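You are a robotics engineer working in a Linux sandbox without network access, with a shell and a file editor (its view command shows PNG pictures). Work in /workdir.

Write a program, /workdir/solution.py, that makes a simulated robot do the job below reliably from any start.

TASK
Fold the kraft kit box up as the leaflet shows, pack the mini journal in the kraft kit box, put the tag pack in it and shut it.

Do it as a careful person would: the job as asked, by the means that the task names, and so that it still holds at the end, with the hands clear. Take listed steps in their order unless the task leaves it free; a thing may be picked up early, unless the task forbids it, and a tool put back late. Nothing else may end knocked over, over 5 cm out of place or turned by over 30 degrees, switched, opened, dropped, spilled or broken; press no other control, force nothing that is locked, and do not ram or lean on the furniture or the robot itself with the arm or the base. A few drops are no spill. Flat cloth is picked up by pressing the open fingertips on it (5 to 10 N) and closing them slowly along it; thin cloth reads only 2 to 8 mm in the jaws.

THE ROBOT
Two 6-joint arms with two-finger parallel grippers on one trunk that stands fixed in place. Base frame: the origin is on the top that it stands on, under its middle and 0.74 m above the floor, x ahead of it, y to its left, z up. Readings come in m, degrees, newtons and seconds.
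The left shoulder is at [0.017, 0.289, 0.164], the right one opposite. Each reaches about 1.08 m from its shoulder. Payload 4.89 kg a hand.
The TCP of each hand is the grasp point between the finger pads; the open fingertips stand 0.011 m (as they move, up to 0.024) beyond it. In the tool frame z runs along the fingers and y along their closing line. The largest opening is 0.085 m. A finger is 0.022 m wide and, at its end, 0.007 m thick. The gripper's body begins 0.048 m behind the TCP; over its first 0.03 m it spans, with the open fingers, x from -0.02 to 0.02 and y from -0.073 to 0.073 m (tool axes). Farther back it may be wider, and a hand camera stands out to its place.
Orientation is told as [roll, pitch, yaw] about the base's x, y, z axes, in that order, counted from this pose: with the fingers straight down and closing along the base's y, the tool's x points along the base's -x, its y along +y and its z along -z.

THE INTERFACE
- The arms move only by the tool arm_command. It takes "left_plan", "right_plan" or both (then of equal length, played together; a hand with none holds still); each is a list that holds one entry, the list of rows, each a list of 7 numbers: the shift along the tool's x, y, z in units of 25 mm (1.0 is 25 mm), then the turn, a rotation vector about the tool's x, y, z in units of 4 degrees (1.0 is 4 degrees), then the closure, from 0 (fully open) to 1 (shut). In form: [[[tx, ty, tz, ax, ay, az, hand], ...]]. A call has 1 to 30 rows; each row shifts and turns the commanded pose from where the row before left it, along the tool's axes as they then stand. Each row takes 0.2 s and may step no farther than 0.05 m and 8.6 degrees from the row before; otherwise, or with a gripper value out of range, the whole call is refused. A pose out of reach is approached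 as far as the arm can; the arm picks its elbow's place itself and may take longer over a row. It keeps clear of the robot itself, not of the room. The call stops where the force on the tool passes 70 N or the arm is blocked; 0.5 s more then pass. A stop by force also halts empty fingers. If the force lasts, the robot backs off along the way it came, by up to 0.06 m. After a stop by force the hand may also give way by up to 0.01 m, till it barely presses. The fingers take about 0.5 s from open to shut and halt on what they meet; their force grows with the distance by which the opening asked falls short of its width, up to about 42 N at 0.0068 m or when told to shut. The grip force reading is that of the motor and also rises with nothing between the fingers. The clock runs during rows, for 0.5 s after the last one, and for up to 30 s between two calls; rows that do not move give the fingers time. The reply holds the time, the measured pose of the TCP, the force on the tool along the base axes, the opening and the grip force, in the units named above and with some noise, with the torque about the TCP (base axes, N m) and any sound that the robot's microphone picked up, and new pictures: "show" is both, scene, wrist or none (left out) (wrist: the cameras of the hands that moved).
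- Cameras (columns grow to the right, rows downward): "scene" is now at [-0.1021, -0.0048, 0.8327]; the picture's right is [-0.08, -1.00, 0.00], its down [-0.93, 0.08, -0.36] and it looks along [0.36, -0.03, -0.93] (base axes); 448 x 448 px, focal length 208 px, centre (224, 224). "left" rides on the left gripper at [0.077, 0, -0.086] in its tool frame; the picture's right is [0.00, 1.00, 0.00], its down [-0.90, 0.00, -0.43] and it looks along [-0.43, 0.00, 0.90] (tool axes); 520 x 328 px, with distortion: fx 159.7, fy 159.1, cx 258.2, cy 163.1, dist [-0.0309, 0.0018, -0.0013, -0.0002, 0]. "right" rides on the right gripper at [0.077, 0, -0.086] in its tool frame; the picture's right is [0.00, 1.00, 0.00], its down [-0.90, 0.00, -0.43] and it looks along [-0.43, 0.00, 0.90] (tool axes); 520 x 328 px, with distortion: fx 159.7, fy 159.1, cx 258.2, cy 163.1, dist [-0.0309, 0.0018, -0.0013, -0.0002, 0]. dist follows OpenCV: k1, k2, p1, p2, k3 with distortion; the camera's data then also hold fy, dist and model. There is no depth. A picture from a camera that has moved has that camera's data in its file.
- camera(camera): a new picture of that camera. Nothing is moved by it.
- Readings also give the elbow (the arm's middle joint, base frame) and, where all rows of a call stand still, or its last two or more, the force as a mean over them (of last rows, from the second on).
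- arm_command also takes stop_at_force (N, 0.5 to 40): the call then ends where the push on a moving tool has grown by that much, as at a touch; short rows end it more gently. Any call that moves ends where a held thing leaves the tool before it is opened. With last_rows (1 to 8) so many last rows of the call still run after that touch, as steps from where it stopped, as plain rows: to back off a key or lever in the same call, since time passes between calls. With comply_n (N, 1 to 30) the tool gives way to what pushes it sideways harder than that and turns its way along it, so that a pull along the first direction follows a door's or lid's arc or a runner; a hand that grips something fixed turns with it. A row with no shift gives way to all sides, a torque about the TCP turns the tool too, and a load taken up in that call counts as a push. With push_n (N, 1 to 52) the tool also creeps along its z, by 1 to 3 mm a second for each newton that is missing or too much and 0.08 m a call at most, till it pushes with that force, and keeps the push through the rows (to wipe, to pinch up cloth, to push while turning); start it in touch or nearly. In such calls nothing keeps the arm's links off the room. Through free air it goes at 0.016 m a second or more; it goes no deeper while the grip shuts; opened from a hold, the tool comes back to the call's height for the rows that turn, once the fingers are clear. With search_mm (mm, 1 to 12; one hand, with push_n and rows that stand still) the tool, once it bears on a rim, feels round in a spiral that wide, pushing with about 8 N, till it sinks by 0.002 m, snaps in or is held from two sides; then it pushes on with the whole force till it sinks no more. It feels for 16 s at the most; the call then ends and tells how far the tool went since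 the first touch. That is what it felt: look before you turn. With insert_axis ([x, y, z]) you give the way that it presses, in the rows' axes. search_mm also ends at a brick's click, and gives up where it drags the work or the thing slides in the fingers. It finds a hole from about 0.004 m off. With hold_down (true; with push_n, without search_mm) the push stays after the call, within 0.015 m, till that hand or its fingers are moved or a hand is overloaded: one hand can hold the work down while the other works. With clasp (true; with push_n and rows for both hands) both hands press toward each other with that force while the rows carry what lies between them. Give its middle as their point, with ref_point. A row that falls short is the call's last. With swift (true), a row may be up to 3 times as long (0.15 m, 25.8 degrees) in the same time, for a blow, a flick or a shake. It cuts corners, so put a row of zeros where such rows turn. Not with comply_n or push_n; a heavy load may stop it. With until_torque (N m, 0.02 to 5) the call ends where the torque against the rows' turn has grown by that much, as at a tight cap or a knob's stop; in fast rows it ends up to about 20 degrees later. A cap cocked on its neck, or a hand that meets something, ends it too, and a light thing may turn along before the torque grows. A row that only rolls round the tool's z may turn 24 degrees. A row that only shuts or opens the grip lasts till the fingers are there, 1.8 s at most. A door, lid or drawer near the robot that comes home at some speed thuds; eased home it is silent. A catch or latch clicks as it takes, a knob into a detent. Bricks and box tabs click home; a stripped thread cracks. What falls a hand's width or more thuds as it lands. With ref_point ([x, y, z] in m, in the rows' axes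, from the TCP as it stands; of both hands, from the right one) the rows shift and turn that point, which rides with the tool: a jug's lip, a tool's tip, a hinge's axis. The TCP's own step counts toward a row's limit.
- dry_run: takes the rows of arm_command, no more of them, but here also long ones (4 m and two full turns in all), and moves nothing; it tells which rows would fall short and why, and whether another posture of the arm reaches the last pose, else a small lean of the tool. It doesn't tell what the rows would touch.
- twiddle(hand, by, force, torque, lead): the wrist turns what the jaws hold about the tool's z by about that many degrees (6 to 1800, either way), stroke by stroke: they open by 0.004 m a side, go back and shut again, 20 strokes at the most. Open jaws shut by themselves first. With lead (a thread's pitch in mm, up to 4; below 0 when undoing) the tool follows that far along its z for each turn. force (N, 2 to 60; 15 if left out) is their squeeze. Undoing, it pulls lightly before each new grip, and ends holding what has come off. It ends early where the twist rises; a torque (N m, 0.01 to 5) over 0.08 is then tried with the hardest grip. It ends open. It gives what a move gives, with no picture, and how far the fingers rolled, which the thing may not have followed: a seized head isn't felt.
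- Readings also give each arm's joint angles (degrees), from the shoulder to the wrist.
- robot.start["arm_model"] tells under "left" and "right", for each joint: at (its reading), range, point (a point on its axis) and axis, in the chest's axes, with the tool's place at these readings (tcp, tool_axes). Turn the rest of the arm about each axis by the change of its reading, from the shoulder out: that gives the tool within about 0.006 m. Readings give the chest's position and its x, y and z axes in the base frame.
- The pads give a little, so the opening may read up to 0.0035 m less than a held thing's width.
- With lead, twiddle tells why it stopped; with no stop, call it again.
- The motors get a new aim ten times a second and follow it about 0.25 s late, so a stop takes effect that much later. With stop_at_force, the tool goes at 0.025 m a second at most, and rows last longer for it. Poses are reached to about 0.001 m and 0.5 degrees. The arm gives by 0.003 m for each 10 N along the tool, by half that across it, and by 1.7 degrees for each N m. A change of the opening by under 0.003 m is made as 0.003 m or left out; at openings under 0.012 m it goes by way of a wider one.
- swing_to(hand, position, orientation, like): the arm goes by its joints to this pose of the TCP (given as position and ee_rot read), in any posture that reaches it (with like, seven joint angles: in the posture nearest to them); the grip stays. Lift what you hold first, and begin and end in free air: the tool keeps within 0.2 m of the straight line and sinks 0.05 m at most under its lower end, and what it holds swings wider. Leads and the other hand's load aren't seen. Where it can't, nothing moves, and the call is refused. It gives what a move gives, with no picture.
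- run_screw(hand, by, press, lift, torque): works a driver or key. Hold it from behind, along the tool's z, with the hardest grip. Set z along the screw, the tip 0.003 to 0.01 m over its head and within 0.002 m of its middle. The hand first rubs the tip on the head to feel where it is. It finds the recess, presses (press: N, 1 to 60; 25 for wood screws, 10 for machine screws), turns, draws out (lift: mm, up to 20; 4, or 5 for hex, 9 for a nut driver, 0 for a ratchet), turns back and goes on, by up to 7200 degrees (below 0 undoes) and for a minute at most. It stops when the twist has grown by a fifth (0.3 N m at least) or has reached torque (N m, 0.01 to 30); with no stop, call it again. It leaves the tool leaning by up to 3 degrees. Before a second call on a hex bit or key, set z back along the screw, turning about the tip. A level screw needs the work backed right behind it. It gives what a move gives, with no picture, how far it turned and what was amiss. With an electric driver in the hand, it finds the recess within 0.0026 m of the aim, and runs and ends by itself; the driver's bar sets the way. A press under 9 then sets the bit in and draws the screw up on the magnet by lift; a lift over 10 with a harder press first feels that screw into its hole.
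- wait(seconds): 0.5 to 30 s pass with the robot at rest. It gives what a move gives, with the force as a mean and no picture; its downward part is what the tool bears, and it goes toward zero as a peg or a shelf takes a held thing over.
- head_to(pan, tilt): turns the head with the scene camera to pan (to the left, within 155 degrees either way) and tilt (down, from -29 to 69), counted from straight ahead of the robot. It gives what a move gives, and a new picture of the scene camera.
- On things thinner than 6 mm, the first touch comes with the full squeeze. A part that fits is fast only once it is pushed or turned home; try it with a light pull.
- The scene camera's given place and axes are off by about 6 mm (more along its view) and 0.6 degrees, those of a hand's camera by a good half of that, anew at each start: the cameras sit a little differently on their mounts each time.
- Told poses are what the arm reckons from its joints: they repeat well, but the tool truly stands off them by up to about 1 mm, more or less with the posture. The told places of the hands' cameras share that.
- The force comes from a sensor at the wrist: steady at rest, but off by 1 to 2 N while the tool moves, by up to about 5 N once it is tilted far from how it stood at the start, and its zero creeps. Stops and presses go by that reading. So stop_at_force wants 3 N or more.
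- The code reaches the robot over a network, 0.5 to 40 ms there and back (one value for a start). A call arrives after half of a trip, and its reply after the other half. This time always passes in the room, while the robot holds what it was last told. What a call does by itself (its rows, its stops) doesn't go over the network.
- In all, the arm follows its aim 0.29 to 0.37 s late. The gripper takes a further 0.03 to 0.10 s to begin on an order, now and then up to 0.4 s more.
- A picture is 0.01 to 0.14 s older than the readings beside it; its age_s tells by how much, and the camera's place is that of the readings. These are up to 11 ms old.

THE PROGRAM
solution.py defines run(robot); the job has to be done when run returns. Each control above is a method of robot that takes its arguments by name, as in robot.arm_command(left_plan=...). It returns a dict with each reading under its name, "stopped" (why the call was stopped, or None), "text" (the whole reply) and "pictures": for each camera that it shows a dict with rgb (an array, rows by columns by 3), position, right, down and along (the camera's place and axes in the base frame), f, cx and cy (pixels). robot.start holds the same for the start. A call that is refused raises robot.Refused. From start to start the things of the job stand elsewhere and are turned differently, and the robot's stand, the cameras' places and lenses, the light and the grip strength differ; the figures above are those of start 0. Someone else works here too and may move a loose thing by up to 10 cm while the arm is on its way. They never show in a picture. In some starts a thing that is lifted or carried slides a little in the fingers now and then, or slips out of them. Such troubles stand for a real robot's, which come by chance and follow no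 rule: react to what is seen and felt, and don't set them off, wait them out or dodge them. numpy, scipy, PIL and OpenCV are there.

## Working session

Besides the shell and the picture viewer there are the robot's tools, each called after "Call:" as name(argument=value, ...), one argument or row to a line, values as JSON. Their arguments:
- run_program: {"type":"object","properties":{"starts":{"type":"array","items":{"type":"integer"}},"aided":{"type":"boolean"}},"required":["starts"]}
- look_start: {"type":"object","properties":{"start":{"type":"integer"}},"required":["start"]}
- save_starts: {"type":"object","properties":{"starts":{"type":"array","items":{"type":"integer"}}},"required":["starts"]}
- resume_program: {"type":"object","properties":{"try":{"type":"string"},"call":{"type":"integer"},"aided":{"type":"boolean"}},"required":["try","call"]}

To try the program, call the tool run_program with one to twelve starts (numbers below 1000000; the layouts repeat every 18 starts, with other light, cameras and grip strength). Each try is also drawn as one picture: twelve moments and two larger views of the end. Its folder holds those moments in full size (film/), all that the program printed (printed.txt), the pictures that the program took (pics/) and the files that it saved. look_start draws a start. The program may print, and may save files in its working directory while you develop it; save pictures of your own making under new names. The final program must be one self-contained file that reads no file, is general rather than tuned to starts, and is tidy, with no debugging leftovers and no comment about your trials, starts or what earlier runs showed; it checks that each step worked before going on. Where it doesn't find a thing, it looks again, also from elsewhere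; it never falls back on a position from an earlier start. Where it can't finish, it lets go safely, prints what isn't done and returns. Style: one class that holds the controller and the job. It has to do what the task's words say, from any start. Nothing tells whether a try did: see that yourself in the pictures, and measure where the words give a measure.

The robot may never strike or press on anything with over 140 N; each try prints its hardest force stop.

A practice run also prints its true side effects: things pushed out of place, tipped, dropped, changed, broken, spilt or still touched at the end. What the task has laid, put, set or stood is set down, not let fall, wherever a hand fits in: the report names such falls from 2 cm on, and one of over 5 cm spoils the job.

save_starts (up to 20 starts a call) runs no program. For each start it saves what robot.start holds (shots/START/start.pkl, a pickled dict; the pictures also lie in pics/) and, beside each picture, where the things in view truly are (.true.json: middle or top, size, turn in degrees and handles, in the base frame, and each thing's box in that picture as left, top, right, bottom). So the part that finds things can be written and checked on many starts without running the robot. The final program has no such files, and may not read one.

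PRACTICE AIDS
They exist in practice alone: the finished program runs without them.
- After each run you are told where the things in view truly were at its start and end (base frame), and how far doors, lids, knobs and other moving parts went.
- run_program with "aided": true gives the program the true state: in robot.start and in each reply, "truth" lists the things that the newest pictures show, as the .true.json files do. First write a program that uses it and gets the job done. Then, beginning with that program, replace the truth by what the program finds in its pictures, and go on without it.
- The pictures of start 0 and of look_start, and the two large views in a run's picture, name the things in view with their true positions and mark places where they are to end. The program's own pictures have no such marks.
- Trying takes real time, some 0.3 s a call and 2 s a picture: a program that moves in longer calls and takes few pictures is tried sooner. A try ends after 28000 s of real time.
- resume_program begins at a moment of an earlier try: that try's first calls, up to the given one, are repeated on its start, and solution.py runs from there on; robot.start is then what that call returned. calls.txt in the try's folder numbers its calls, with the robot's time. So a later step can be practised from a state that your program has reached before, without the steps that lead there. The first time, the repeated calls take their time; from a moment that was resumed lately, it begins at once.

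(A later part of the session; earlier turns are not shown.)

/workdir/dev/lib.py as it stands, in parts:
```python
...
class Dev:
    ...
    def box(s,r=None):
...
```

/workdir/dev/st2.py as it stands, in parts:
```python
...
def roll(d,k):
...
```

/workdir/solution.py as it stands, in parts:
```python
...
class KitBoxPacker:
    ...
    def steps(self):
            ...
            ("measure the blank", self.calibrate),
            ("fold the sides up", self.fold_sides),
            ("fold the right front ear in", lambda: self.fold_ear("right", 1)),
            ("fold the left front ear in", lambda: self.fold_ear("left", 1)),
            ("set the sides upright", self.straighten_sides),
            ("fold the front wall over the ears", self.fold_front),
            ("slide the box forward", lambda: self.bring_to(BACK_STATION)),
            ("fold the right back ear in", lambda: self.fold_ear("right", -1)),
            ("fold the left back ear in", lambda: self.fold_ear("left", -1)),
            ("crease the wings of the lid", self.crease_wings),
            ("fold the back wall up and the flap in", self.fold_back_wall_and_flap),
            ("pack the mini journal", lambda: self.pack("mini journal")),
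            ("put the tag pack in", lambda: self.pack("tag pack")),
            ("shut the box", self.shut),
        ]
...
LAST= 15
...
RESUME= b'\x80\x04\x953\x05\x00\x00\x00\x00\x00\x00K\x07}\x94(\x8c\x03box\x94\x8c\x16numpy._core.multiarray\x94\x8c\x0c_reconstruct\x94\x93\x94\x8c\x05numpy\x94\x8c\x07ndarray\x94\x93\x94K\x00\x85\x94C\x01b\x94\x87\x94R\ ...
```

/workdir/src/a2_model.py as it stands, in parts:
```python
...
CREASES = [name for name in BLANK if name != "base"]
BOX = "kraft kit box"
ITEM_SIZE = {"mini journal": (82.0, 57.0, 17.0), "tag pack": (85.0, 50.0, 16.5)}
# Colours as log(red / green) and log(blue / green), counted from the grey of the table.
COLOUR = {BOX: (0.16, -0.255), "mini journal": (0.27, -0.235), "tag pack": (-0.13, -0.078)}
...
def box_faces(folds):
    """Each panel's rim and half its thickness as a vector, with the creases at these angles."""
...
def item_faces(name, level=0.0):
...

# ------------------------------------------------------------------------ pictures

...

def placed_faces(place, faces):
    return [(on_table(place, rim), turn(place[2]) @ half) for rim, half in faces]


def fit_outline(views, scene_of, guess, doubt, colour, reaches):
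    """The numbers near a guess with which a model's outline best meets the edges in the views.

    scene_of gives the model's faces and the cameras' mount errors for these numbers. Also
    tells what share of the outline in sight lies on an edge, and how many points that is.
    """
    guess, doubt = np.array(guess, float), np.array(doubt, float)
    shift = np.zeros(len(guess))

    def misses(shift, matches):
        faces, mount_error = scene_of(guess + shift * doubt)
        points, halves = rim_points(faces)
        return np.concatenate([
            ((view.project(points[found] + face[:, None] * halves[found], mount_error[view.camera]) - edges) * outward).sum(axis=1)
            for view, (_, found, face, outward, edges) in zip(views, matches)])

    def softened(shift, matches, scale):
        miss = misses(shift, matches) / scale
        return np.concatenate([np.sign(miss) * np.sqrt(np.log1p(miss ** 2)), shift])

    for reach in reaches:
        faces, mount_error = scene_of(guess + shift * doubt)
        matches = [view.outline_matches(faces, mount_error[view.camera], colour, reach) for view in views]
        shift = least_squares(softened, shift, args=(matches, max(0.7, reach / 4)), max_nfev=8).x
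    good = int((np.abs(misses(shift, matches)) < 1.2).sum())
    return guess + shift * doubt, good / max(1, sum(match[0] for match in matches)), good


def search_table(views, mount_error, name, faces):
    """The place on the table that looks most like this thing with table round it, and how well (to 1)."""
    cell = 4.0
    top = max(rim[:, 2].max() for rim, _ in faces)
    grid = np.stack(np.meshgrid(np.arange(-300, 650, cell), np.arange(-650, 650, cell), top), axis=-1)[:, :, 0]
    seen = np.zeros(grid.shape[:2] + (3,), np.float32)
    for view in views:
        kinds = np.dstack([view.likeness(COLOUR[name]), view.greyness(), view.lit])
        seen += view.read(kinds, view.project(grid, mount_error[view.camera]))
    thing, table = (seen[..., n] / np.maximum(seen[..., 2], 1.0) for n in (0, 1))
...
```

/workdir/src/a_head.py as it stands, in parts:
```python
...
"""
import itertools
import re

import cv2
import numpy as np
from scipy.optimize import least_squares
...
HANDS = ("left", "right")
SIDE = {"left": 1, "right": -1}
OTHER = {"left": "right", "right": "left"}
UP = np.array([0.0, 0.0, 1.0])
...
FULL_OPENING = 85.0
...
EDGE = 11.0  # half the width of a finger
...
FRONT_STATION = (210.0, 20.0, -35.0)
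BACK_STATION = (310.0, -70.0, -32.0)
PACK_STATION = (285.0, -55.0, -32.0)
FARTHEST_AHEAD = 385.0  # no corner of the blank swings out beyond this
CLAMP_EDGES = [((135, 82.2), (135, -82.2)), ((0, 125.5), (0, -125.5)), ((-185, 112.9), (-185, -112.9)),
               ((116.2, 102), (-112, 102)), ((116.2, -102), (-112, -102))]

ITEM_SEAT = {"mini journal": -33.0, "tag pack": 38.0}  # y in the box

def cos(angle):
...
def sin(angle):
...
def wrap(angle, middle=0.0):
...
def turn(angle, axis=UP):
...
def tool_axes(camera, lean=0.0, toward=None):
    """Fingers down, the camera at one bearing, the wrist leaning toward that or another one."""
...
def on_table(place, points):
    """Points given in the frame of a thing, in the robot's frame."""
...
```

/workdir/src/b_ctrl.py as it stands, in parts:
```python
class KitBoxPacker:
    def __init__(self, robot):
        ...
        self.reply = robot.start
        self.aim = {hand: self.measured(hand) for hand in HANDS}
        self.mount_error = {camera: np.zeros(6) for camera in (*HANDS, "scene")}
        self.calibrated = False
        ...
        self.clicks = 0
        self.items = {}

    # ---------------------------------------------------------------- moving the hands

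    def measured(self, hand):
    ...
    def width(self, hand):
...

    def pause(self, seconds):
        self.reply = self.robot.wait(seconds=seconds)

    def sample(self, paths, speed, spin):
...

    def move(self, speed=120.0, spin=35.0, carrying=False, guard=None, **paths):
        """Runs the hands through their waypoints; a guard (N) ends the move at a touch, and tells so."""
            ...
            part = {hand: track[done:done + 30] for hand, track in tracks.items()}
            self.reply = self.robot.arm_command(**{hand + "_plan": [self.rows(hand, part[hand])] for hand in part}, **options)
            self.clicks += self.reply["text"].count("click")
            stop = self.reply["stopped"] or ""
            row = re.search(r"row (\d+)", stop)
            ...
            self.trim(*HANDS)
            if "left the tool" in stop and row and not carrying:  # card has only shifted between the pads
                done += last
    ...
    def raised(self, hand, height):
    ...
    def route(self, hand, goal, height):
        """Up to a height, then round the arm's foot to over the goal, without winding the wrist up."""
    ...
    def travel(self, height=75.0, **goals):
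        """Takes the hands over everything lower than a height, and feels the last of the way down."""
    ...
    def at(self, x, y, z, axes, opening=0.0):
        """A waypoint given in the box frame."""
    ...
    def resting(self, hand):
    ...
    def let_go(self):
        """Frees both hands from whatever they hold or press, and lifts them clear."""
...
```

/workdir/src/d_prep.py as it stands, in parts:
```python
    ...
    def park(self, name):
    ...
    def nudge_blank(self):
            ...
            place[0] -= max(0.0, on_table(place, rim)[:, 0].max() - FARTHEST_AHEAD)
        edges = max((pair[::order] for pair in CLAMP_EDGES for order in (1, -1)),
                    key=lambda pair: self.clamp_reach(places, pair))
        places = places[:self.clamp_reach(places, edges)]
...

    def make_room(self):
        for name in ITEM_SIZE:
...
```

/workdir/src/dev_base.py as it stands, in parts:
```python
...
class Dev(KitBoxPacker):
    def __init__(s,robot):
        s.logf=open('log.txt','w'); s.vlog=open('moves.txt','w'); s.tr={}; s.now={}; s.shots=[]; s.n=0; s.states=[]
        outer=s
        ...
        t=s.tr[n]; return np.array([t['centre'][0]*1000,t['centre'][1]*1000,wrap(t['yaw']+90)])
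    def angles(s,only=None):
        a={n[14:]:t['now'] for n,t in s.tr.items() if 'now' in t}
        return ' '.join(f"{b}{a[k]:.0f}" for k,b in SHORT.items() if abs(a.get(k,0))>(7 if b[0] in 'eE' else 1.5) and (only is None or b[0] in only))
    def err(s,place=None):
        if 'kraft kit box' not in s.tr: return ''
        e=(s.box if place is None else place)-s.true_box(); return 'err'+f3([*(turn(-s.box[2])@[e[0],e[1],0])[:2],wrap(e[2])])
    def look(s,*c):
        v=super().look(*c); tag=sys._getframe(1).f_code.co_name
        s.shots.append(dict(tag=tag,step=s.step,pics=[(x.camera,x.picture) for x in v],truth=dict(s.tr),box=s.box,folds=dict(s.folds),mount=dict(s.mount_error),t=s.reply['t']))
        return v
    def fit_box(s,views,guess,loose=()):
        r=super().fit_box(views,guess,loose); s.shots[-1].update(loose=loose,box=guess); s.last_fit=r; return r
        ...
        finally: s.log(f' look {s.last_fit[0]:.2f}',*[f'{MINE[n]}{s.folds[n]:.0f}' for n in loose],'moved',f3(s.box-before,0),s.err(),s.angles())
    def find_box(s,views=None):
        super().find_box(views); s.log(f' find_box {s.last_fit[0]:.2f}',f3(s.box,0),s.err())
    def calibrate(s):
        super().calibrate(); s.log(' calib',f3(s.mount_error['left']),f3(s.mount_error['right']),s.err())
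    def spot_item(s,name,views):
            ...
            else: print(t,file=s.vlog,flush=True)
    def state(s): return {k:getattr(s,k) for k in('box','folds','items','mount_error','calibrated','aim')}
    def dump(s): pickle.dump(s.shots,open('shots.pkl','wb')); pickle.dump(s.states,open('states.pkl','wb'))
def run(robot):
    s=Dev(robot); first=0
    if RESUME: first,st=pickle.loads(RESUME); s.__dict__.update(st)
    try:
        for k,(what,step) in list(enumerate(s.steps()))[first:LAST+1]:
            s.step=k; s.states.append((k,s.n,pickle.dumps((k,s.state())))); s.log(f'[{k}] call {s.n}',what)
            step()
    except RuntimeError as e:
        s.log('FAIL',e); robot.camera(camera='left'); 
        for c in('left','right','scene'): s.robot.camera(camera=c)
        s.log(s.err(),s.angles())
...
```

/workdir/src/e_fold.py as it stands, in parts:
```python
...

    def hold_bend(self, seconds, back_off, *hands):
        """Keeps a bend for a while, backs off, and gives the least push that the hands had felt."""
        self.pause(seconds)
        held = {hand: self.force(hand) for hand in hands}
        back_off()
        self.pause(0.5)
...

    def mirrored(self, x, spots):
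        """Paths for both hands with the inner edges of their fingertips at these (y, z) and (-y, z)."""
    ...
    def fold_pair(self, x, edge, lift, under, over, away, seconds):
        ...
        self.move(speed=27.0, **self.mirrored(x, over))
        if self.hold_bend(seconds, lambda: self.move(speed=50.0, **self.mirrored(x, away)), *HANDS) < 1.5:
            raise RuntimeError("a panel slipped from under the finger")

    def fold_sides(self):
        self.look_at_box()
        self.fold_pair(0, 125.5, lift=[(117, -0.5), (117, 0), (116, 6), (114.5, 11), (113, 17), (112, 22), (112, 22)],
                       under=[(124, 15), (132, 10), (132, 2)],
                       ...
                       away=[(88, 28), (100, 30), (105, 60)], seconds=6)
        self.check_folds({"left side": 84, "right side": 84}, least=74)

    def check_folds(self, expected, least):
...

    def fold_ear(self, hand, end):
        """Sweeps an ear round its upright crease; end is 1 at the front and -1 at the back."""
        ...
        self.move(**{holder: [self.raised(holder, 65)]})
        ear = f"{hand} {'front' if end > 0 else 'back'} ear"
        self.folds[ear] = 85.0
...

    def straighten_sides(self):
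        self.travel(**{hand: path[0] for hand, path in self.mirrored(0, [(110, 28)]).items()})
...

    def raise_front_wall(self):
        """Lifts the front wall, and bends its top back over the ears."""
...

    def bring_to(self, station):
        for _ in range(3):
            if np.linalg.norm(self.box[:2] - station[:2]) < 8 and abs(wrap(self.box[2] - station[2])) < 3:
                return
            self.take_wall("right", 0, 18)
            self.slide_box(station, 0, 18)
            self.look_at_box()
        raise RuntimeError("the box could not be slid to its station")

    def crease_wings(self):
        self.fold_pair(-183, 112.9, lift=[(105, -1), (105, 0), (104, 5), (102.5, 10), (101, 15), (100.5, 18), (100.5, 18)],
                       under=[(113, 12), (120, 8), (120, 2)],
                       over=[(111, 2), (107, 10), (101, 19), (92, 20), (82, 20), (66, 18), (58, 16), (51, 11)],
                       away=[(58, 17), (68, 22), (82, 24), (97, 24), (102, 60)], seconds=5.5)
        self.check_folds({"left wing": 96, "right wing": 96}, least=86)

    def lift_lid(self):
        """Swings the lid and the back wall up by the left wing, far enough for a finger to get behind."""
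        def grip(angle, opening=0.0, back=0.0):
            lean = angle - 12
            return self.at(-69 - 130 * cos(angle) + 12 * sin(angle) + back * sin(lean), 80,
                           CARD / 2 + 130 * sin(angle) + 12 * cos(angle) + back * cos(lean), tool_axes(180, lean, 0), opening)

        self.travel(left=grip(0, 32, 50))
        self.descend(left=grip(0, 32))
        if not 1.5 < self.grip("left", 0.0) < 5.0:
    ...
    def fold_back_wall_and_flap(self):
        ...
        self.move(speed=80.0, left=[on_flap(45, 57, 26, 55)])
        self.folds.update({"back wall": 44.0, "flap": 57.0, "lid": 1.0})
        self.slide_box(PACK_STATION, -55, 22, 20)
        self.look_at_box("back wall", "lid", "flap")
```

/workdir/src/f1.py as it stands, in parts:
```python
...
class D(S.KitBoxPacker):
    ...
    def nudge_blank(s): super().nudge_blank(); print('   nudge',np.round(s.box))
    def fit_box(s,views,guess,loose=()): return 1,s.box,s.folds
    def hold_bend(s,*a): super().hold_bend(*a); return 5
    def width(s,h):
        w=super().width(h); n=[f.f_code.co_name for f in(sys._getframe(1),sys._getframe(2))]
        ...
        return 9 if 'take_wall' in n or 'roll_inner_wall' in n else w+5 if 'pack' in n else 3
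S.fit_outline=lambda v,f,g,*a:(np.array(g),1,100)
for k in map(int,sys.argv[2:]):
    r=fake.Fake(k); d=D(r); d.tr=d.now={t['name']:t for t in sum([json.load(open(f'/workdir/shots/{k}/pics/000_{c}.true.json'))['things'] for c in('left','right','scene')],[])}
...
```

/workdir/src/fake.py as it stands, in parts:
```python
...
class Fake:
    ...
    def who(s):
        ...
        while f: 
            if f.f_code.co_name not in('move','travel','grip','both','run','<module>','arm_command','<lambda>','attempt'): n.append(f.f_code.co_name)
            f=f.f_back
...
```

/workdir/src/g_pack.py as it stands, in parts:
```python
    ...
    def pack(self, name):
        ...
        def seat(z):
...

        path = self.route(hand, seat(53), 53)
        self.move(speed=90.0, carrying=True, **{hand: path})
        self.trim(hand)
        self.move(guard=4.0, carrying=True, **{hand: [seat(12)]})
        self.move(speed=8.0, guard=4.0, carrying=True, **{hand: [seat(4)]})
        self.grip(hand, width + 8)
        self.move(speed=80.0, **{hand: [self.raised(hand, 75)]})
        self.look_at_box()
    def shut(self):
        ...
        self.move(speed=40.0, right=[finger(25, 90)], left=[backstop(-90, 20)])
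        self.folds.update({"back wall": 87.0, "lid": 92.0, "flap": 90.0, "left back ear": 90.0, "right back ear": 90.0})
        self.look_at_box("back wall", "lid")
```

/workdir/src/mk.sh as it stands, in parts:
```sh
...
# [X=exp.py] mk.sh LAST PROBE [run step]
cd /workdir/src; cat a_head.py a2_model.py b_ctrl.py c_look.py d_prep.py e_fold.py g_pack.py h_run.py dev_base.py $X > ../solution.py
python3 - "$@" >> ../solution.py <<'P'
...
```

View /workdir/runs/043_start2/film.png

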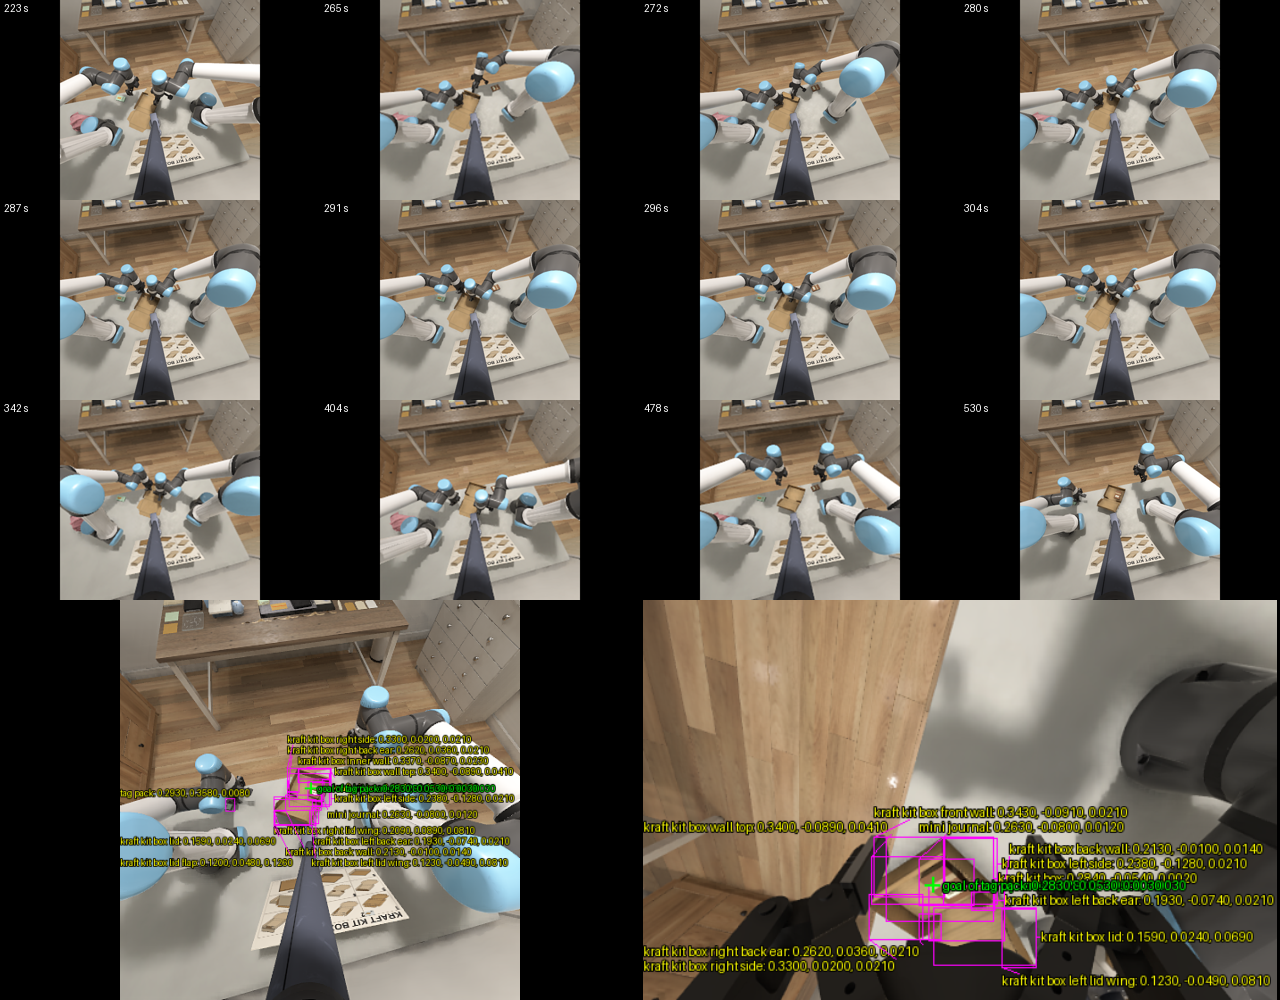

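```bash
cd /workdir/src; cp -r /workdir/src /workdir/dev/src_v1; python3 - <<'E'
s=open('a2_model.py').read()
a=s.index("# ------------------------------------------------------------------------ pictures")
s=s[:a]+'''def placed_faces(place, faces):
    return [(on_table(place, rim), turn(place[2]) @ half) for rim, half in faces]


def rim_points(faces):
    return (np.vstack([(rim + np.roll(rim, -1, axis=0)) / 2 for rim, _ in faces]),
            np.vstack([np.tile(half, (len(rim), 1)) for rim, half in faces]))


# ------------------------------------------------------------------------ pictures

def make_view(camera, picture):
    """A picture with its camera, and the colours in it counted from the table's grey."""
    rgb = picture["rgb"].astype(np.float32) + 3
    soft = cv2.GaussianBlur(rgb, (0, 0), 0.8)
    chroma = np.log(soft[..., ::2] / soft[..., 1:2])
    grey = np.zeros(2)
    for limit in (0.2, 0.12, 0.06):
        near = (np.linalg.norm(chroma - grey, axis=2) < limit) & (soft[..., 1] > np.percentile(soft, 40))
        grey = np.median(chroma[near], axis=0) if near.any() else grey
    rgb[..., ::2] /= np.exp(grey).astype(np.float32)
    return SimpleNamespace(camera=camera, picture=picture, rgb=rgb, chroma=(chroma - grey).astype(np.float32),
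                           lit=soft.max(axis=2) > 0.2 * np.percentile(soft, 95),
                           origin=np.multiply(picture["position"], 1000))


def project(view, points, mount_errors):
    picture, mount_error = view.picture, mount_errors[view.camera]
    local = (points - view.origin) @ np.array([picture["right"], picture["down"], picture["along"]]).T - mount_error[:3]
    local = local @ Rotation.from_rotvec(np.radians(mount_error[3:])).as_matrix()
    depth = np.maximum(local[..., 2], 1.0)
    x, y = np.clip(local[..., 0] / depth, -2.5, 2.5), np.clip(local[..., 1] / depth, -2.5, 2.5)
    k1, k2, p1, p2, k3 = picture.get("dist", np.zeros(5))
    r2 = x * x + y * y
    scale = 1 + r2 * (k1 + r2 * (k2 + r2 * k3))
    x, y = x * scale + 2 * p1 * x * y + p2 * (r2 + 2 * x * x), y * scale + p1 * (r2 + 2 * y * y) + 2 * p2 * x * y
    return np.stack([picture["cx"] + picture["f"] * x, picture["cy"] + picture.get("fy", picture["f"]) * y], axis=-1)


def read(image, pixels):
    pixels = pixels.astype(np.float32)
    return cv2.remap(image.astype(np.float32), pixels[..., 0], pixels[..., 1], cv2.INTER_LINEAR)


def tint(view, colour):
    """How much of a colour each pixel has: 0 on the table, 1 on the thing."""
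    return np.clip(view.chroma @ colour / np.dot(colour, colour), -0.2, 1.0)


def likeness(view, colour):
    off_hue = view.chroma @ (-colour[1], colour[0]) / np.linalg.norm(colour)
    return np.clip(2 * tint(view, colour) - 0.7, 0, 1) * np.exp(-0.5 * (off_hue / 0.05) ** 2) * view.lit


def greyness(view):
    return np.exp(-0.5 * (view.chroma ** 2).sum(axis=2) / 0.07 ** 2) * view.lit


def silhouette(view, faces, mount_errors):
    covered = np.zeros(view.lit.shape, np.uint8)
    for rim, _ in faces:
        cv2.fillPoly(covered, [np.round(project(view, rim, mount_errors) * 16).astype(np.int32)], 1, shift=4)
    return covered


def card_covered(views, faces, mount_errors):
    """By how many pixels the card outweighs the table within a model's silhouettes."""
    return sum(((np.maximum(tint(view, COLOUR[BOX]), 0) - 0.5) * view.lit * silhouette(view, faces, mount_errors)).sum()
               for view in views)


def outline_matches(view, faces, mount_errors, colour, reach):
    """Pairs the rim points that stand out against the table with the edges seen near them.

    Gives how many there are in sight and, for those that have an edge within reach, their
    numbers, the face of the card that shows, the outward direction and the edge's pixel.
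    """
    rims = [project(view, rim, mount_errors) for rim, _ in faces]
    points, halves = rim_points(faces)
    along = np.vstack([np.roll(rim, -1, axis=0) - rim for rim in rims])
    outward = along[:, ::-1] * (1, -1) / (np.linalg.norm(along, axis=1, keepdims=True) + 1e-9)
    pixels = project(view, points, mount_errors)
    probes = read(silhouette(view, faces, mount_errors),
                  pixels[:, None] + outward[:, None] * np.array([-2.5, -1.5, 1.5, 2.5])[:, None])
    sense = probes[:, :2].mean(axis=1) - probes[:, 2:].mean(axis=1)
    outward *= np.sign(sense)[:, None]
    face = np.sign(((project(view, points + halves, mount_errors) - pixels) * outward).sum(axis=1))
    pixels = project(view, points + face[:, None] * halves, mount_errors)

    steps = np.arange(-reach - 4, reach + 4.1, 0.5)
    lines = pixels[:, None] + outward[:, None] * steps[:, None]
    tints, lit = read(tint(view, colour), lines), read(view.lit, lines)
    inner, outer, clear = (np.lib.stride_tricks.sliding_window_view(values, 17, axis=1)[..., part].mean(axis=2)
                           for values, part in ((tints, slice(0, 7)), (tints, slice(10, 17)), (lit, slice(0, 17))))
    fall = (inner - outer) * (clear > 0.95)
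    best = np.argmax(fall - 0.15 * np.abs(steps[8:-8]) / reach, axis=1)
    rows = np.arange(len(best))
    in_sight = (np.abs(sense) > 0.6) & (clear[:, 2 * reach] > 0.95)
    found = np.flatnonzero(in_sight & (fall[rows, best] > 0.45) & (outer[rows, best] < 0.3))

    # Colour in excess of grey mixes linearly across a blurred edge, whatever shadow lies there.
    excess = read((view.rgb[..., ::2] - view.rgb[..., 1:2]) @ colour, lines)[found]
    excess = np.take_along_axis(excess, best[found, None] + np.arange(17), axis=1)
    full, empty = excess[:, :4].mean(axis=1), excess[:, -4:].mean(axis=1)
    share = (excess[:, 4:-4].mean(axis=1) - empty) / np.maximum(full - empty, 1e-3)
    offset = steps[best[found] + 8] + 4.5 * (np.clip(share, 0, 1) - 0.5)
    return in_sight.sum(), found, face[found], outward[found], pixels[found] + outward[found] * offset[:, None]


def fit_outline(views, scene_of, guess, doubt, colour, reaches):
    """The numbers near a guess with which a model's outline best meets the edges in the views.

    scene_of gives the model's faces and the cameras' mount errors for these numbers. Also
    tells what share of the outline in sight lies on an edge.
    """
    guess, doubt = np.array(guess, float), np.array(doubt, float)
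    shift = np.zeros(len(guess))

    def misses(shift, matches):
        faces, mount_errors = scene_of(guess + shift * doubt)
        points, halves = rim_points(faces)
        return np.concatenate([
            ((project(view, points[found] + face[:, None] * halves[found], mount_errors) - edges) * outward).sum(axis=1)
            for view, (_, found, face, outward, edges) in zip(views, matches)])

    def softened(shift, matches, scale):
        miss = misses(shift, matches) / scale
        return np.concatenate([np.sign(miss) * np.sqrt(np.log1p(miss ** 2)), shift])

    for reach in reaches:
        matches = [outline_matches(view, *scene_of(guess + shift * doubt), colour, reach) for view in views]
        shift = least_squares(softened, shift, args=(matches, max(0.7, reach / 4)), max_nfev=8).x
    good = (np.abs(misses(shift, matches)) < 1.2).sum()
    return guess + shift * doubt, good / max(80, sum(match[0] for match in matches))


'''+s[s.index("def search_table"):]
s=s.replace("def search_table(views, mount_error, name, faces)","def search_table(views, mount_errors, name, faces)")
s=s.replace("np.dstack([view.likeness(COLOUR[name]), view.greyness(), view.lit])","np.dstack([likeness(view, COLOUR[name]), greyness(view), view.lit])")
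s=s.replace("view.read(kinds, view.project(grid, mount_error[view.camera]))","read(kinds, project(view, grid, mount_errors))")
open('a2_model.py','w').write(s)

s=open('a_head.py').read()
s=s.replace("import re\n","import re\nfrom functools import partial\nfrom types import SimpleNamespace\n")
a=s.index("CLAMP_EDGES"); b=s.index("ITEM_SEAT")
s=s[:a]+'''# Pairs of opposite edges by which the blank can be held, as long as the panel named lies flat.
CLAMP_EDGES = [("front wall", (135, 82.2), (135, -82.2)), ("left wing", (-185, 112.9), (-185, -112.9)),
               ("left side", (0, 125.5), (0, -125.5)), ("left side", (116.2, 102), (-112, 102)),
               ("right side", (116.2, -102), (-112, -102))]

'''+s[b:]
open('a_head.py','w').write(s)

s=open('b_ctrl.py').read()
s=s.replace("self.mount_error =","self.mount_errors =")
s=s.replace('''        self.items = {}
''','''        self.items = {}
        self.loaded = None  # the hand that holds a thing to be packed
''')
s=s.replace('''    def pause(self, seconds):
        self.reply = self.robot.wait(seconds=seconds)
''','''    def note(self, reply):
        self.reply = reply
        self.clicks += reply["text"].count("click")

    def pause(self, seconds):
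        self.note(self.robot.wait(seconds=seconds))
''')
s=s.replace('''            self.reply = self.robot.arm_command(**{hand + "_plan": [self.rows(hand, part[hand])] for hand in part}, **options)
            self.clicks += self.reply["text"].count("click")
''','''            self.note(self.robot.arm_command(**{hand + "_plan": [self.rows(hand, part[hand])] for hand in part}, **options))
''')
s=s.replace("spin=35.0, carrying=False, guard=None","spin=35.0, guard=None").replace("row and not carrying:","row and not self.loaded:")
s=s.replace('''        self.aim = {hand: self.measured(hand) for hand in HANDS}
        opened =''','''        if self.loaded:
            hand, self.loaded = self.loaded, None
            tip, axes, opening = self.aim[hand]
            if self.width(hand) > opening + 2.5:
                self.move(guard=4.0, **{hand: [(np.array([*tip[:2], 3.0]), axes, opening)]})
        self.aim = {hand: self.measured(hand) for hand in HANDS}
        opened =''')
open('b_ctrl.py','w').write(s)
E
cat > c_look.py <<'E'
    # ---------------------------------------------------------------- looking

    def look(self, *cameras):
        self.pause(0.5)
        return [make_view(camera, self.robot.camera(camera=camera)["pictures"][camera]) for camera in cameras]

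    def headroom(self, *shapes):
        """A height at which the fingertips pass over the box as it stands, or may stand."""
        return max(rim[:, 2].max() for shape in (self.folds, *shapes) for rim, _ in box_faces(shape)) + 35

    def overviews(self):
        """Yields pictures of the whole table, from other places each time."""
        for x, y, z, camera in ((240, 150, 280, 180), (300, 260, 260, 110), (330, 110, 330, 150)):
            self.travel(height=330.0, **{hand: (np.array([x, y * SIDE[hand], z], float),
                                                tool_axes(camera * SIDE[hand]), FULL_OPENING) for hand in HANDS})
            yield self.look(*HANDS, "scene")

    def fit_box(self, views, place, shape, loose=()):
        """The share of the box's outline that agrees with the views, its place and its loose creases."""
        names = [name for name in CREASES if shape[name] or name in loose]
        fitted, share = fit_outline(
            [view for view in views if view.camera in HANDS],
            lambda numbers: (placed_faces(numbers, box_faces(dict(zip(names, numbers[3:])))), self.mount_errors),
            [*place, *(shape[name] for name in names)], [8, 8, 3, *(8 if name in loose else 1.5 for name in names)],
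            COLOUR[BOX], (14, 7, 3, 2) if self.calibrated else (14, 7, 4))
        return share, fitted[:3], {**shape, **{name: angle for name, angle in zip(names, fitted[3:]) if name in loose}}

    def find_box(self, shapes=None, views=None):
        """Searches the table for the box, which has one of these shapes."""
        shapes = shapes or [self.folds]
        for views in itertools.chain([views] if views else [], self.overviews()):
            place, score = search_table(views, self.mount_errors, BOX, box_faces(shapes[0]))
            if not self.calibrated:
                if score > 0.65:
                    self.box = self.fit_box(views, place, shapes[0])[1]
                    return
                continue
            places = [place] + [self.box + (x, y, 0) for x in range(-80, 81, 40) for y in range(-80, 81, 40)]
            share, place, _ = max((self.fit_box(views, place, shape) for place in places for shape in shapes),
                                  key=lambda fit: fit[0])
            if share > 0.45:
                self.box = place
                return
        raise RuntimeError("the box is not to be seen")

    def look_at_box(self, goal=None):
        """Measures the box from both sides; each crease in the goal may or may not have got there."""
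        goal = goal or {}
        choices = [(angle, self.folds[name]) if abs(angle - self.folds[name]) > 20 else (angle,)
                   for name, angle in goal.items()]
        shapes = [{**self.folds, **dict(zip(goal, angles))} for angles in itertools.product(*choices)]
        for _ in range(2):
            self.travel(height=self.headroom(*shapes), **{
                hand: self.at(0, 105 * SIDE[hand], 170, tool_axes(90 * SIDE[hand]), FULL_OPENING) for hand in HANDS})
            views = self.look(*HANDS)
            fits = [self.fit_box(views, self.box, shape, goal) for shape in shapes]
            # Where the views leave it open, a crease is taken to be where it was bent to.
            merits = [card_covered(views, placed_faces(place, box_faces(fitted)), self.mount_errors)
                      + 35 * sum(shape[name] == angle for name, angle in goal.items())
                      for shape, (_, place, fitted) in zip(shapes, fits)]
            share, place, fitted = fits[int(np.argmax(merits))]
            if share > 0.5:
                self.box, self.folds = place, fitted
                return views
            self.find_box([self.folds] + shapes[:len(shapes) > 1])
        raise RuntimeError("the box does not have the shape expected")

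    def calibrate(self):
        """Finds how the hand cameras sit on their mounts from views of the flat blank, all round."""
        views = []
        for hand in HANDS:
            self.travel(height=120.0, **{OTHER[hand]: self.resting(OTHER[hand])})
            for camera, x, z in ((180, 0, 150), (90, -30, 200), (90, 60, 110), (30, 10, 150)):
                camera *= SIDE[hand]
                self.travel(height=110.0, **{hand: self.at(x - 45 * cos(camera), -45 * sin(camera), z,
                                                           tool_axes(camera), FULL_OPENING)})
                views += self.look(hand)
        flat = box_faces({})
        fitted, share = fit_outline(
            views, lambda numbers: (placed_faces(numbers, flat), {"left": numbers[3:9], "right": numbers[9:]}),
            [*self.box, *np.zeros(12)], [10, 10, 4] + 2 * [3, 3, 5, 0.5, 0.5, 0.5], COLOUR[BOX], (12, 6, 3, 2))
        if share < 0.65:
            raise RuntimeError("the views of the blank do not agree")
        self.box = fitted[:3]
        self.mount_errors.update(left=fitted[3:9], right=fitted[9:])
        self.calibrated = True

    def spot_item(self, name, views):
        """Takes a thing's place on the table from the views, if it is clearly in them."""
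        faces = item_faces(name)
        place, score = search_table(views, self.mount_errors, name, faces)
        if score < 0.55:
            return False
        nearest = min(views, key=lambda view: np.linalg.norm(view.origin - (*place[:2], 0)))
        self.items[name] = fit_outline([nearest], lambda numbers: (placed_faces(numbers, faces), self.mount_errors),
                                       place, [6, 6, 8], COLOUR[name], (6, 3, 2))[0]
        return True

    def find_item(self, name):
        """Looks for a thing from beside the box, and failing that from farther off."""
        hand = "left" if self.items[name][1] > 0 else "right"
        self.travel(height=self.headroom(), **{hand: self.resting(hand)})
        if not any(self.spot_item(name, views) for views in itertools.chain([self.look(hand)], self.overviews())):
            raise RuntimeError(f"the {name} is not to be seen")

    def survey(self):
        self.items = {}
        for views in self.overviews():
            if all([self.spot_item(name, views) for name in ITEM_SIZE if name not in self.items]):
                return self.find_box(views=views)
        raise RuntimeError("the things to be packed are not to be seen")

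E
python3 - <<'E'
s=open('/workdir/src/d_prep.py').read()
s=s.replace('''        edges = max((pair[::order] for pair in CLAMP_EDGES for order in (1, -1)),
                    key=lambda pair: self.clamp_reach(places, pair))''','''        edges = max((pair[::order] for panel, *pair in CLAMP_EDGES if self.folds[panel] < 5 for order in (1, -1)),
                    key=lambda pair: self.clamp_reach(places, pair))''')
a=s.index("    def make_room")
s=s[:a]+'''    def bring_to(self, station):
        """Slides the box to a station, unless it stands there."""
        for _ in range(9):
            if np.linalg.norm(self.box[:2] - station[:2]) < 13 and abs(wrap(self.box[2] - station[2])) < 4.5:
                self.box[2] = wrap(self.box[2])
                return
            if self.folds["front wall"] > 75:
                self.take_wall("right", 0, 18)
                self.slide_box(station, 0, 18)
            else:
                self.nudge_blank()
            if self.calibrated:
                self.look_at_box()
            else:
                self.find_box()
        raise RuntimeError("the box could not be brought into reach")

    def prepare(self):
        self.survey()
        for name in ITEM_SIZE:
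            self.park(name)
        self.bring_to(FRONT_STATION)
        self.calibrate()

'''
open('/workdir/src/d_prep.py','w').write(s)

s=open('/workdir/src/e_fold.py').read()
a=s.index("    def hold_bend"); b=s.index("    def mirrored"); s=s[:a]+s[b:]
s=s.replace('''        if self.hold_bend(seconds, lambda: self.move(speed=50.0, **self.mirrored(x, away)), *HANDS) < 1.5:
            raise RuntimeError("a panel slipped from under the finger")
''','''        self.pause(seconds)
        self.move(speed=50.0, **self.mirrored(x, away))
''')
s=s.replace('''        self.look_at_box()
        self.fold_pair(0,''','''        self.fold_pair(0,''')
a=s.index('''        self.check_folds({"left side": 84'''); b=s.index("    def fold_ear"); s=s[:a]+"\n"+s[b:]
a=s.index('''        ear = f"{hand}'''); b=s.index("    def straighten_sides"); s=s[:a]+"\n"+s[b:]
s=s.replace('''        self.check_folds({"left side": 84, "right side": 84}, least=74)
''','')
s=s.replace('''        self.check_folds({"left wing": 96, "right wing": 96}, least=86)
''','')
a=s.index("    def raise_front_wall"); b=s.index("    def crease_wings")
s=s[:a]+'''    def hold_base(self):
        self.travel(height=self.headroom(), left=self.pin("left", -35, 45))
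        self.move(speed=15.0, left=[self.pin("left", -35, 45, push=36)])

    def raise_front_wall(self):
        """Pushes the front wall upright, flattens its top over the ears and bends the inner wall down."""
        def finger(*spots):
            return [self.at(x + EDGE, -15, z, tool_axes(0)) for x, z in spots]

        self.hold_base()
        self.lift_front_edge()
        self.move(speed=40.0, right=finger((94, 61), (76, 68), (68, 72), (54, 70), (54, 70)))
        self.move(speed=20.0, right=finger((48, 58), (46, 48), (46, 37)))
        self.pause(4)
        self.move(speed=25.0, right=finger((40, 43.5), (22, 43), (22, 34), (24, 27), (25.5, 24)))
        self.pause(4)
        self.move(speed=75.0, right=finger((20, 36), (14, 50), (14, 95)))
        self.move(speed=60.0, left=[self.raised("left", 75)])

    def roll_inner_wall(self):
        """Pinches the inner wall down over the ears, and presses its tabs into their slots."""
        def jaws(rear_x, rear_z, front_x, front_z):
            lean = np.degrees(np.arctan2(rear_z - front_z, front_x - rear_x))
            return self.at((rear_x + front_x) / 2, -30, (rear_z + front_z) / 2, tool_axes(-90, lean, 0),
                           np.hypot(front_x - rear_x, front_z - rear_z))

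        def tilted(rear_x):  # one fingertip pushes the inner wall's foot, the other pad backs the wall's top
            rise = (rear_x - 55.5) * 15 / 32
            return jaws(rear_x, 9, rear_x + np.sqrt(15 ** 2 - rise ** 2), 9 + rise)

        self.clicks = 0
        self.hold_base()
        self.travel(height=100.0, right=jaws(60, 130, 130, 82))
        self.move(speed=75.0, right=[jaws(42, 72, 111, 25)])
        self.move(speed=40.0, right=[jaws(10, 70, 72, 27)] * 2)
        for tips in ((36, 45, 71.5, 24), (42, 30, 71.5, 22), (50, 14, 71.5, 14), (48, 9, 71.5, 9), (55.5, 9, 70.5, 9)):
            self.move(speed=20.0, spin=15.0, right=[jaws(*tips)] * 3)
        self.move(speed=80.0, left=[self.raised("left", 65)] + [self.pin("left", 64, 70, level=z) for z in (56, 44)])
        self.move(speed=10.0, left=[self.pin("left", 64, 70, push=6, level=44)])
        for foot in (64.0, 66.0, 62.0):
            self.move(spin=8.0, right=[tilted(foot)])
            self.move(speed=10.0, left=[self.pin("left", 64, 70, push=34, level=42)])
            self.pause(3)
            if self.clicks > 1:
                break
        self.move(speed=60.0, left=[self.raised("left", 75), self.pin("left", -35, 90, level=75)])
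        self.leave_wall("right")
        if not self.clicks:
            raise RuntimeError("the tabs have not clicked home")

'''+s[b:]
s=s.replace('''        self.folds.update({"back wall": 44.0, "flap": 57.0, "lid": 1.0})
        self.slide_box(PACK_STATION, -55, 22, 20)
        self.look_at_box("back wall", "lid", "flap")
''','''        self.slide_box(PACK_STATION, -55, 22, 20)
''')
open('/workdir/src/e_fold.py','w').write(s)

s=open('/workdir/src/g_pack.py').read()
s=s.replace(", carrying=True","")
s=s.replace('''        path = self.route(hand, seat(53), 53)
        self.move(speed=90.0, **{hand: path})
''','''        self.loaded = hand
        self.move(speed=90.0, **{hand: self.route(hand, seat(53), 53)})
''')
s=s.replace('''        self.grip(hand, width + 8)
''','''        self.loaded = None
        self.grip(hand, width + 8)
''')
a=s.index('''        self.folds.update({"back wall": 87.0''')
s=s[:a]+"\n"
open('/workdir/src/g_pack.py','w').write(s)
E
cat > h_run.py <<'E'
    # ---------------------------------------------------------------- the job

    def fold(self, station, action, goal):
        """Makes a fold at its station, and checks that its creases stay near the angles of the goal."""
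        self.bring_to(station)
        try:
            action()
        except (RuntimeError, self.robot.Refused):
            self.let_go()
            self.look_at_box(goal)
            raise
        self.look_at_box(goal)
        for name, angle in goal.items():
            if self.folds[name] < angle - 13:
                raise RuntimeError(f"the {name} stays at {self.folds[name]:.0f} degrees")

    def steps(self):
        def fold(station, action, *arguments, **goal):
            return partial(self.fold, station, partial(action, *arguments),
                           {name.replace("_", " "): angle for name, angle in goal.items()})

        return [
            ("find the things and make room for the folding", self.prepare),
            ("fold the sides up", fold(FRONT_STATION, self.fold_sides, left_side=85, right_side=85)),
            ("fold the right front ear in", fold(FRONT_STATION, self.fold_ear, "right", 1, right_front_ear=85, right_side=78)),
            ("fold the left front ear in", fold(FRONT_STATION, self.fold_ear, "left", 1, left_front_ear=85, left_side=78)),
            ("set the sides upright", fold(FRONT_STATION, self.straighten_sides, left_side=86, right_side=86)),
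            ("fold the front wall up", fold(FRONT_STATION, self.raise_front_wall, front_wall=52, wall_top=46, inner_wall=28)),
            ("lock the inner wall", fold(FRONT_STATION, self.roll_inner_wall, front_wall=89, wall_top=85, inner_wall=94)),
            ("fold the right back ear in", fold(BACK_STATION, self.fold_ear, "right", -1, right_back_ear=87, right_side=88)),
            ("fold the left back ear in", fold(BACK_STATION, self.fold_ear, "left", -1, left_back_ear=87, left_side=88)),
            ("fold the wings of the lid in", fold(BACK_STATION, self.crease_wings, left_wing=96, right_wing=96)),
            ("fold the back wall up and the flap in", fold(BACK_STATION, self.fold_back_wall_and_flap, back_wall=42, flap=56)),
            ("pack the mini journal", partial(self.pack, "mini journal")),
            ("put the tag pack in", partial(self.pack, "tag pack")),
            ("shut the box", fold(PACK_STATION, self.shut, back_wall=87, lid=92, flap=90)),
        ]

    def attempt(self, what, step):
        for _ in range(4):
            try:
                step()
                return True
            except (RuntimeError, self.robot.Refused) as trouble:
                print(f"Trying to {what}: {trouble}.")
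                with contextlib.suppress(RuntimeError, self.robot.Refused):
                    self.let_go()
        return False

    def do_job(self):
        steps = self.steps()
        while steps and self.attempt(*steps[0]):
            steps.pop(0)
        self.attempt("take the hands clear", lambda: self.travel(
            height=self.headroom(), **{hand: self.resting(hand) for hand in HANDS}))
        print("Not done: " + "; ".join(what for what, _ in steps) + "." if steps else "The box is folded, packed and shut.")


def run(robot):
    KitBoxPacker(robot).do_job()
E
sed -i 's/^import itertools/import contextlib\nimport itertools/' a_head.py
python3 - <<'E'
s=open('/workdir/src/dev_base.py').read()
s=s.replace("s.mount_error[","s.mount_errors[").replace("dict(s.mount_error)","dict(s.mount_errors)").replace("'mount_error'","'mount_errors'")
a=s.index("    def fit_box"); b=s.index("    def calibrate")
s=s[:a]+'''    def fit_box(s,views,place,shape,loose=()):
        r=super().fit_box(views,place,shape,loose); s.shots[-1].update(goal=loose,box=place); s.fits.append(r); return r
    def look_at_box(s,goal=None):
        before=s.box.copy(); s.fits=[]
        try: return super().look_at_box(goal)
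        finally: s.log(f' look',*[f'{f[0]:.2f}' for f in s.fits if f[1] is s.box],*[f'{MINE[n]}{s.folds[n]:.0f}' for n in goal or()],'moved',f3(s.box-before,0),s.err(),s.angles())
    def find_box(s,*a,**k):
        s.fits=[]; super().find_box(*a,**k); s.log(f' find_box {max(f[0] for f in s.fits):.2f}',f3(s.box,0),s.err())
    def note(s,r):
        super().note(r)
        if 'click' in r['text'] and 'row' not in sys._getframe(1).f_locals and sys._getframe(1).f_code.co_name=='pause': s.log(' click in pause')
    def attempt(s,what,step):
        def logged():
            try: step()
            except Exception as e: s.log('FAIL',repr(e)[:200]); raise
        return super().attempt(what,logged)
'''+s[b:]
a=s.index("    def hold_bend"); b=s.index("    def move"); s=s[:a]+s[b:]
s=s.replace("s.states=[]","s.states=[]; s.fits=[]")
s=s.replace('''    def angles(s,only=None):
        a={n[14:]:t['now'] for n,t in s.tr.items() if 'now' in t}
        return ' '.join(f"{b}{a[k]:.0f}" for k,b in SHORT.items() if abs(a.get(k,0))>(7 if b[0] in 'eE' else 1.5) and (only is None or b[0] in only))''','''    def angles(s,only=None):
        a={n[14:]:t['now'] for n,t in s.tr.items() if 'now' in t}
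        if only is None:
            seen=s.__dict__.setdefault('shown',{}); new={k:v for k,v in a.items() if abs(v-seen.get(k,0))>(8 if 'ear' in k else 2.5)}; seen.update(new)
            return ' '.join(f"{b}{new[k]:.0f}" for k,b in SHORT.items() if k in new)
        r=' '.join(f"{b}{a[k]:.0f}" for k,b in SHORT.items() if k in a and b[0] in only)
        if only=='FTI':
            A=np.cumsum([a.get(k,0) for k in('front wall','wall top','inner wall')]); r+=' tab'+f3([69+cos(A)@[39,7,40.4],1.5+sin(A)@[39,7,40.4]])
        return r''')
a=s.index("def run(robot)")
s=s[:a]+'''def run(robot):
    s=Dev(robot); first=0
    if RESUME: first,st=pickle.loads(RESUME); s.__dict__.update(st)
    try:
        for k,(what,step) in list(enumerate(s.steps()))[first:LAST+1]:
            s.step=k; s.states.append((k,s.n,pickle.dumps((k,s.state())))); s.log(f'[{k}] call {s.n}',what)
            if not s.attempt(what,step): s.log('GAVE UP'); break
        else: s.log('DONE',s.angles('SEFTIeBLWP'))
    finally: s.states.append((99,s.n,pickle.dumps((s.step+1,s.state())))); s.dump()
'''
open('/workdir/src/dev_base.py','w').write(s)
s=open('/workdir/src/f1.py').read()
s=s.replace("def find_box(s,views=None)","def find_box(s,shapes=None,views=None)").replace("def fit_box(s,views,guess,loose=()): return 1,s.box,s.folds","def fit_box(s,views,guess,shape,loose=()): return 1,s.box,shape")
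s=s.replace("    def hold_bend(s,*a): super().hold_bend(*a); return 5\n","    def pause(s,t): super().pause(t); s.clicks+=2\n").replace("(np.array(g),1,100)","(np.array(g),1)\nS.card_covered=lambda *a:0")
open('/workdir/src/f1.py','w').write(s)
E
sed -i "s/'attempt')/'attempt','fold','hold_base')/" fake.py
X= sh mk.sh 13 "'roll_inner_wall':'FTI','raise_front_wall':'FTI','shut':'BLPW'"; python3 f1.py 13 2
```

```text
2
   nudge [210.  20. -35.]
   look_at_box foot=6(r)
   slide_box.leave_wall foot=6(r)
   shut mast=-26(rw1) arms=11(w3/w1)
  t=516
```

```bash
cd /workdir/src; cat > f2.py <<'E'
import os,json; os.chdir('/tmp'); import sys; sys.path[:0]=['/workdir','/workdir/src']
exec(open('/workdir/src/f1.py').read().split("for k in map")[0])
import itertools
for st in eval(sys.argv[1]):
    r=fake.Fake(2); d=D(r); d.box=np.array(st,float); d.calibrated=True; S.PACK_STATION=st
    for n in d.folds: d.folds[n]=88
    d.folds.update({'back wall':42,'lid':0,'flap':56}); d.items={'mini journal':np.array([305,-275,20.]),'tag pack':np.array([305,275,70.])}
    d.travel(height=250.,**{h:d.resting(h) for h in S.HANDS}); r.worst={}
    for w,s in d.steps()[11:]: s()
    print(st); r.report()
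E
python3 f2.py "[(285,-20,-19),(300,-20,-19),(300,-40,-25),(310,-70,-32),(300,-20,-10),(300,0,0),(300,20,10),(300,40,20),(300,55,30)]"
```

```text
(285, -20, -19)
   shut mast=-34(rw1) arms=-4(w3/w1)
   look_at_box arms=8(w2/w1)
  t=119
(300, -20, -19)
   shut mast=-26(rw1) arms=-6(w3/w1)
   look_at_box arms=6(w2/w1)
  t=119
(300, -40, -25)
   shut mast=-21(rw1) arms=0(w3/w1)
   look_at_box arms=13(w2/w1)
  t=119
(310, -70, -32)
   shut mast=-3(rw1) arms=5(w3/w1)
  t=119
(300, -20, -10)
   shut mast=-8(rw1) arms=-21(w3/w1)
   look_at_box arms=-9(w2/w1)
  t=119
(300, 0, 0)
   shut mast=1(rw2) arms=-35(w3/w1)
   look_at_box arms=-23(w2/w1)
  t=119
(300, 20, 10)
   shut foot=-11(l) mast=10(rw2) arms=-48(w3/w1)
   look_at_box arms=-36(w2/w1)
  t=119
(300, 40, 20)
   shut.take_wall foot=-14(l) elbow=3(l)
   take_wall.descend foot=-12(l) elbow=3(l)
   shut foot=-49(l) elbow=3(l) mast=24(rw3) arms=-62(w3/w1)
   look_at_box arms=-47(w2/w1)
  t=119
(300, 55, 30)
   shut.take_wall foot=-56(l) elbow=-3(l)
   take_wall.descend foot=-53(l) elbow=-4(l)
   shut roll=10(r) foot=-82(l) elbow=-3(l) arms=-73(w3/w1)
   look_at_box arms=-58(w2/w1)
  t=119
```

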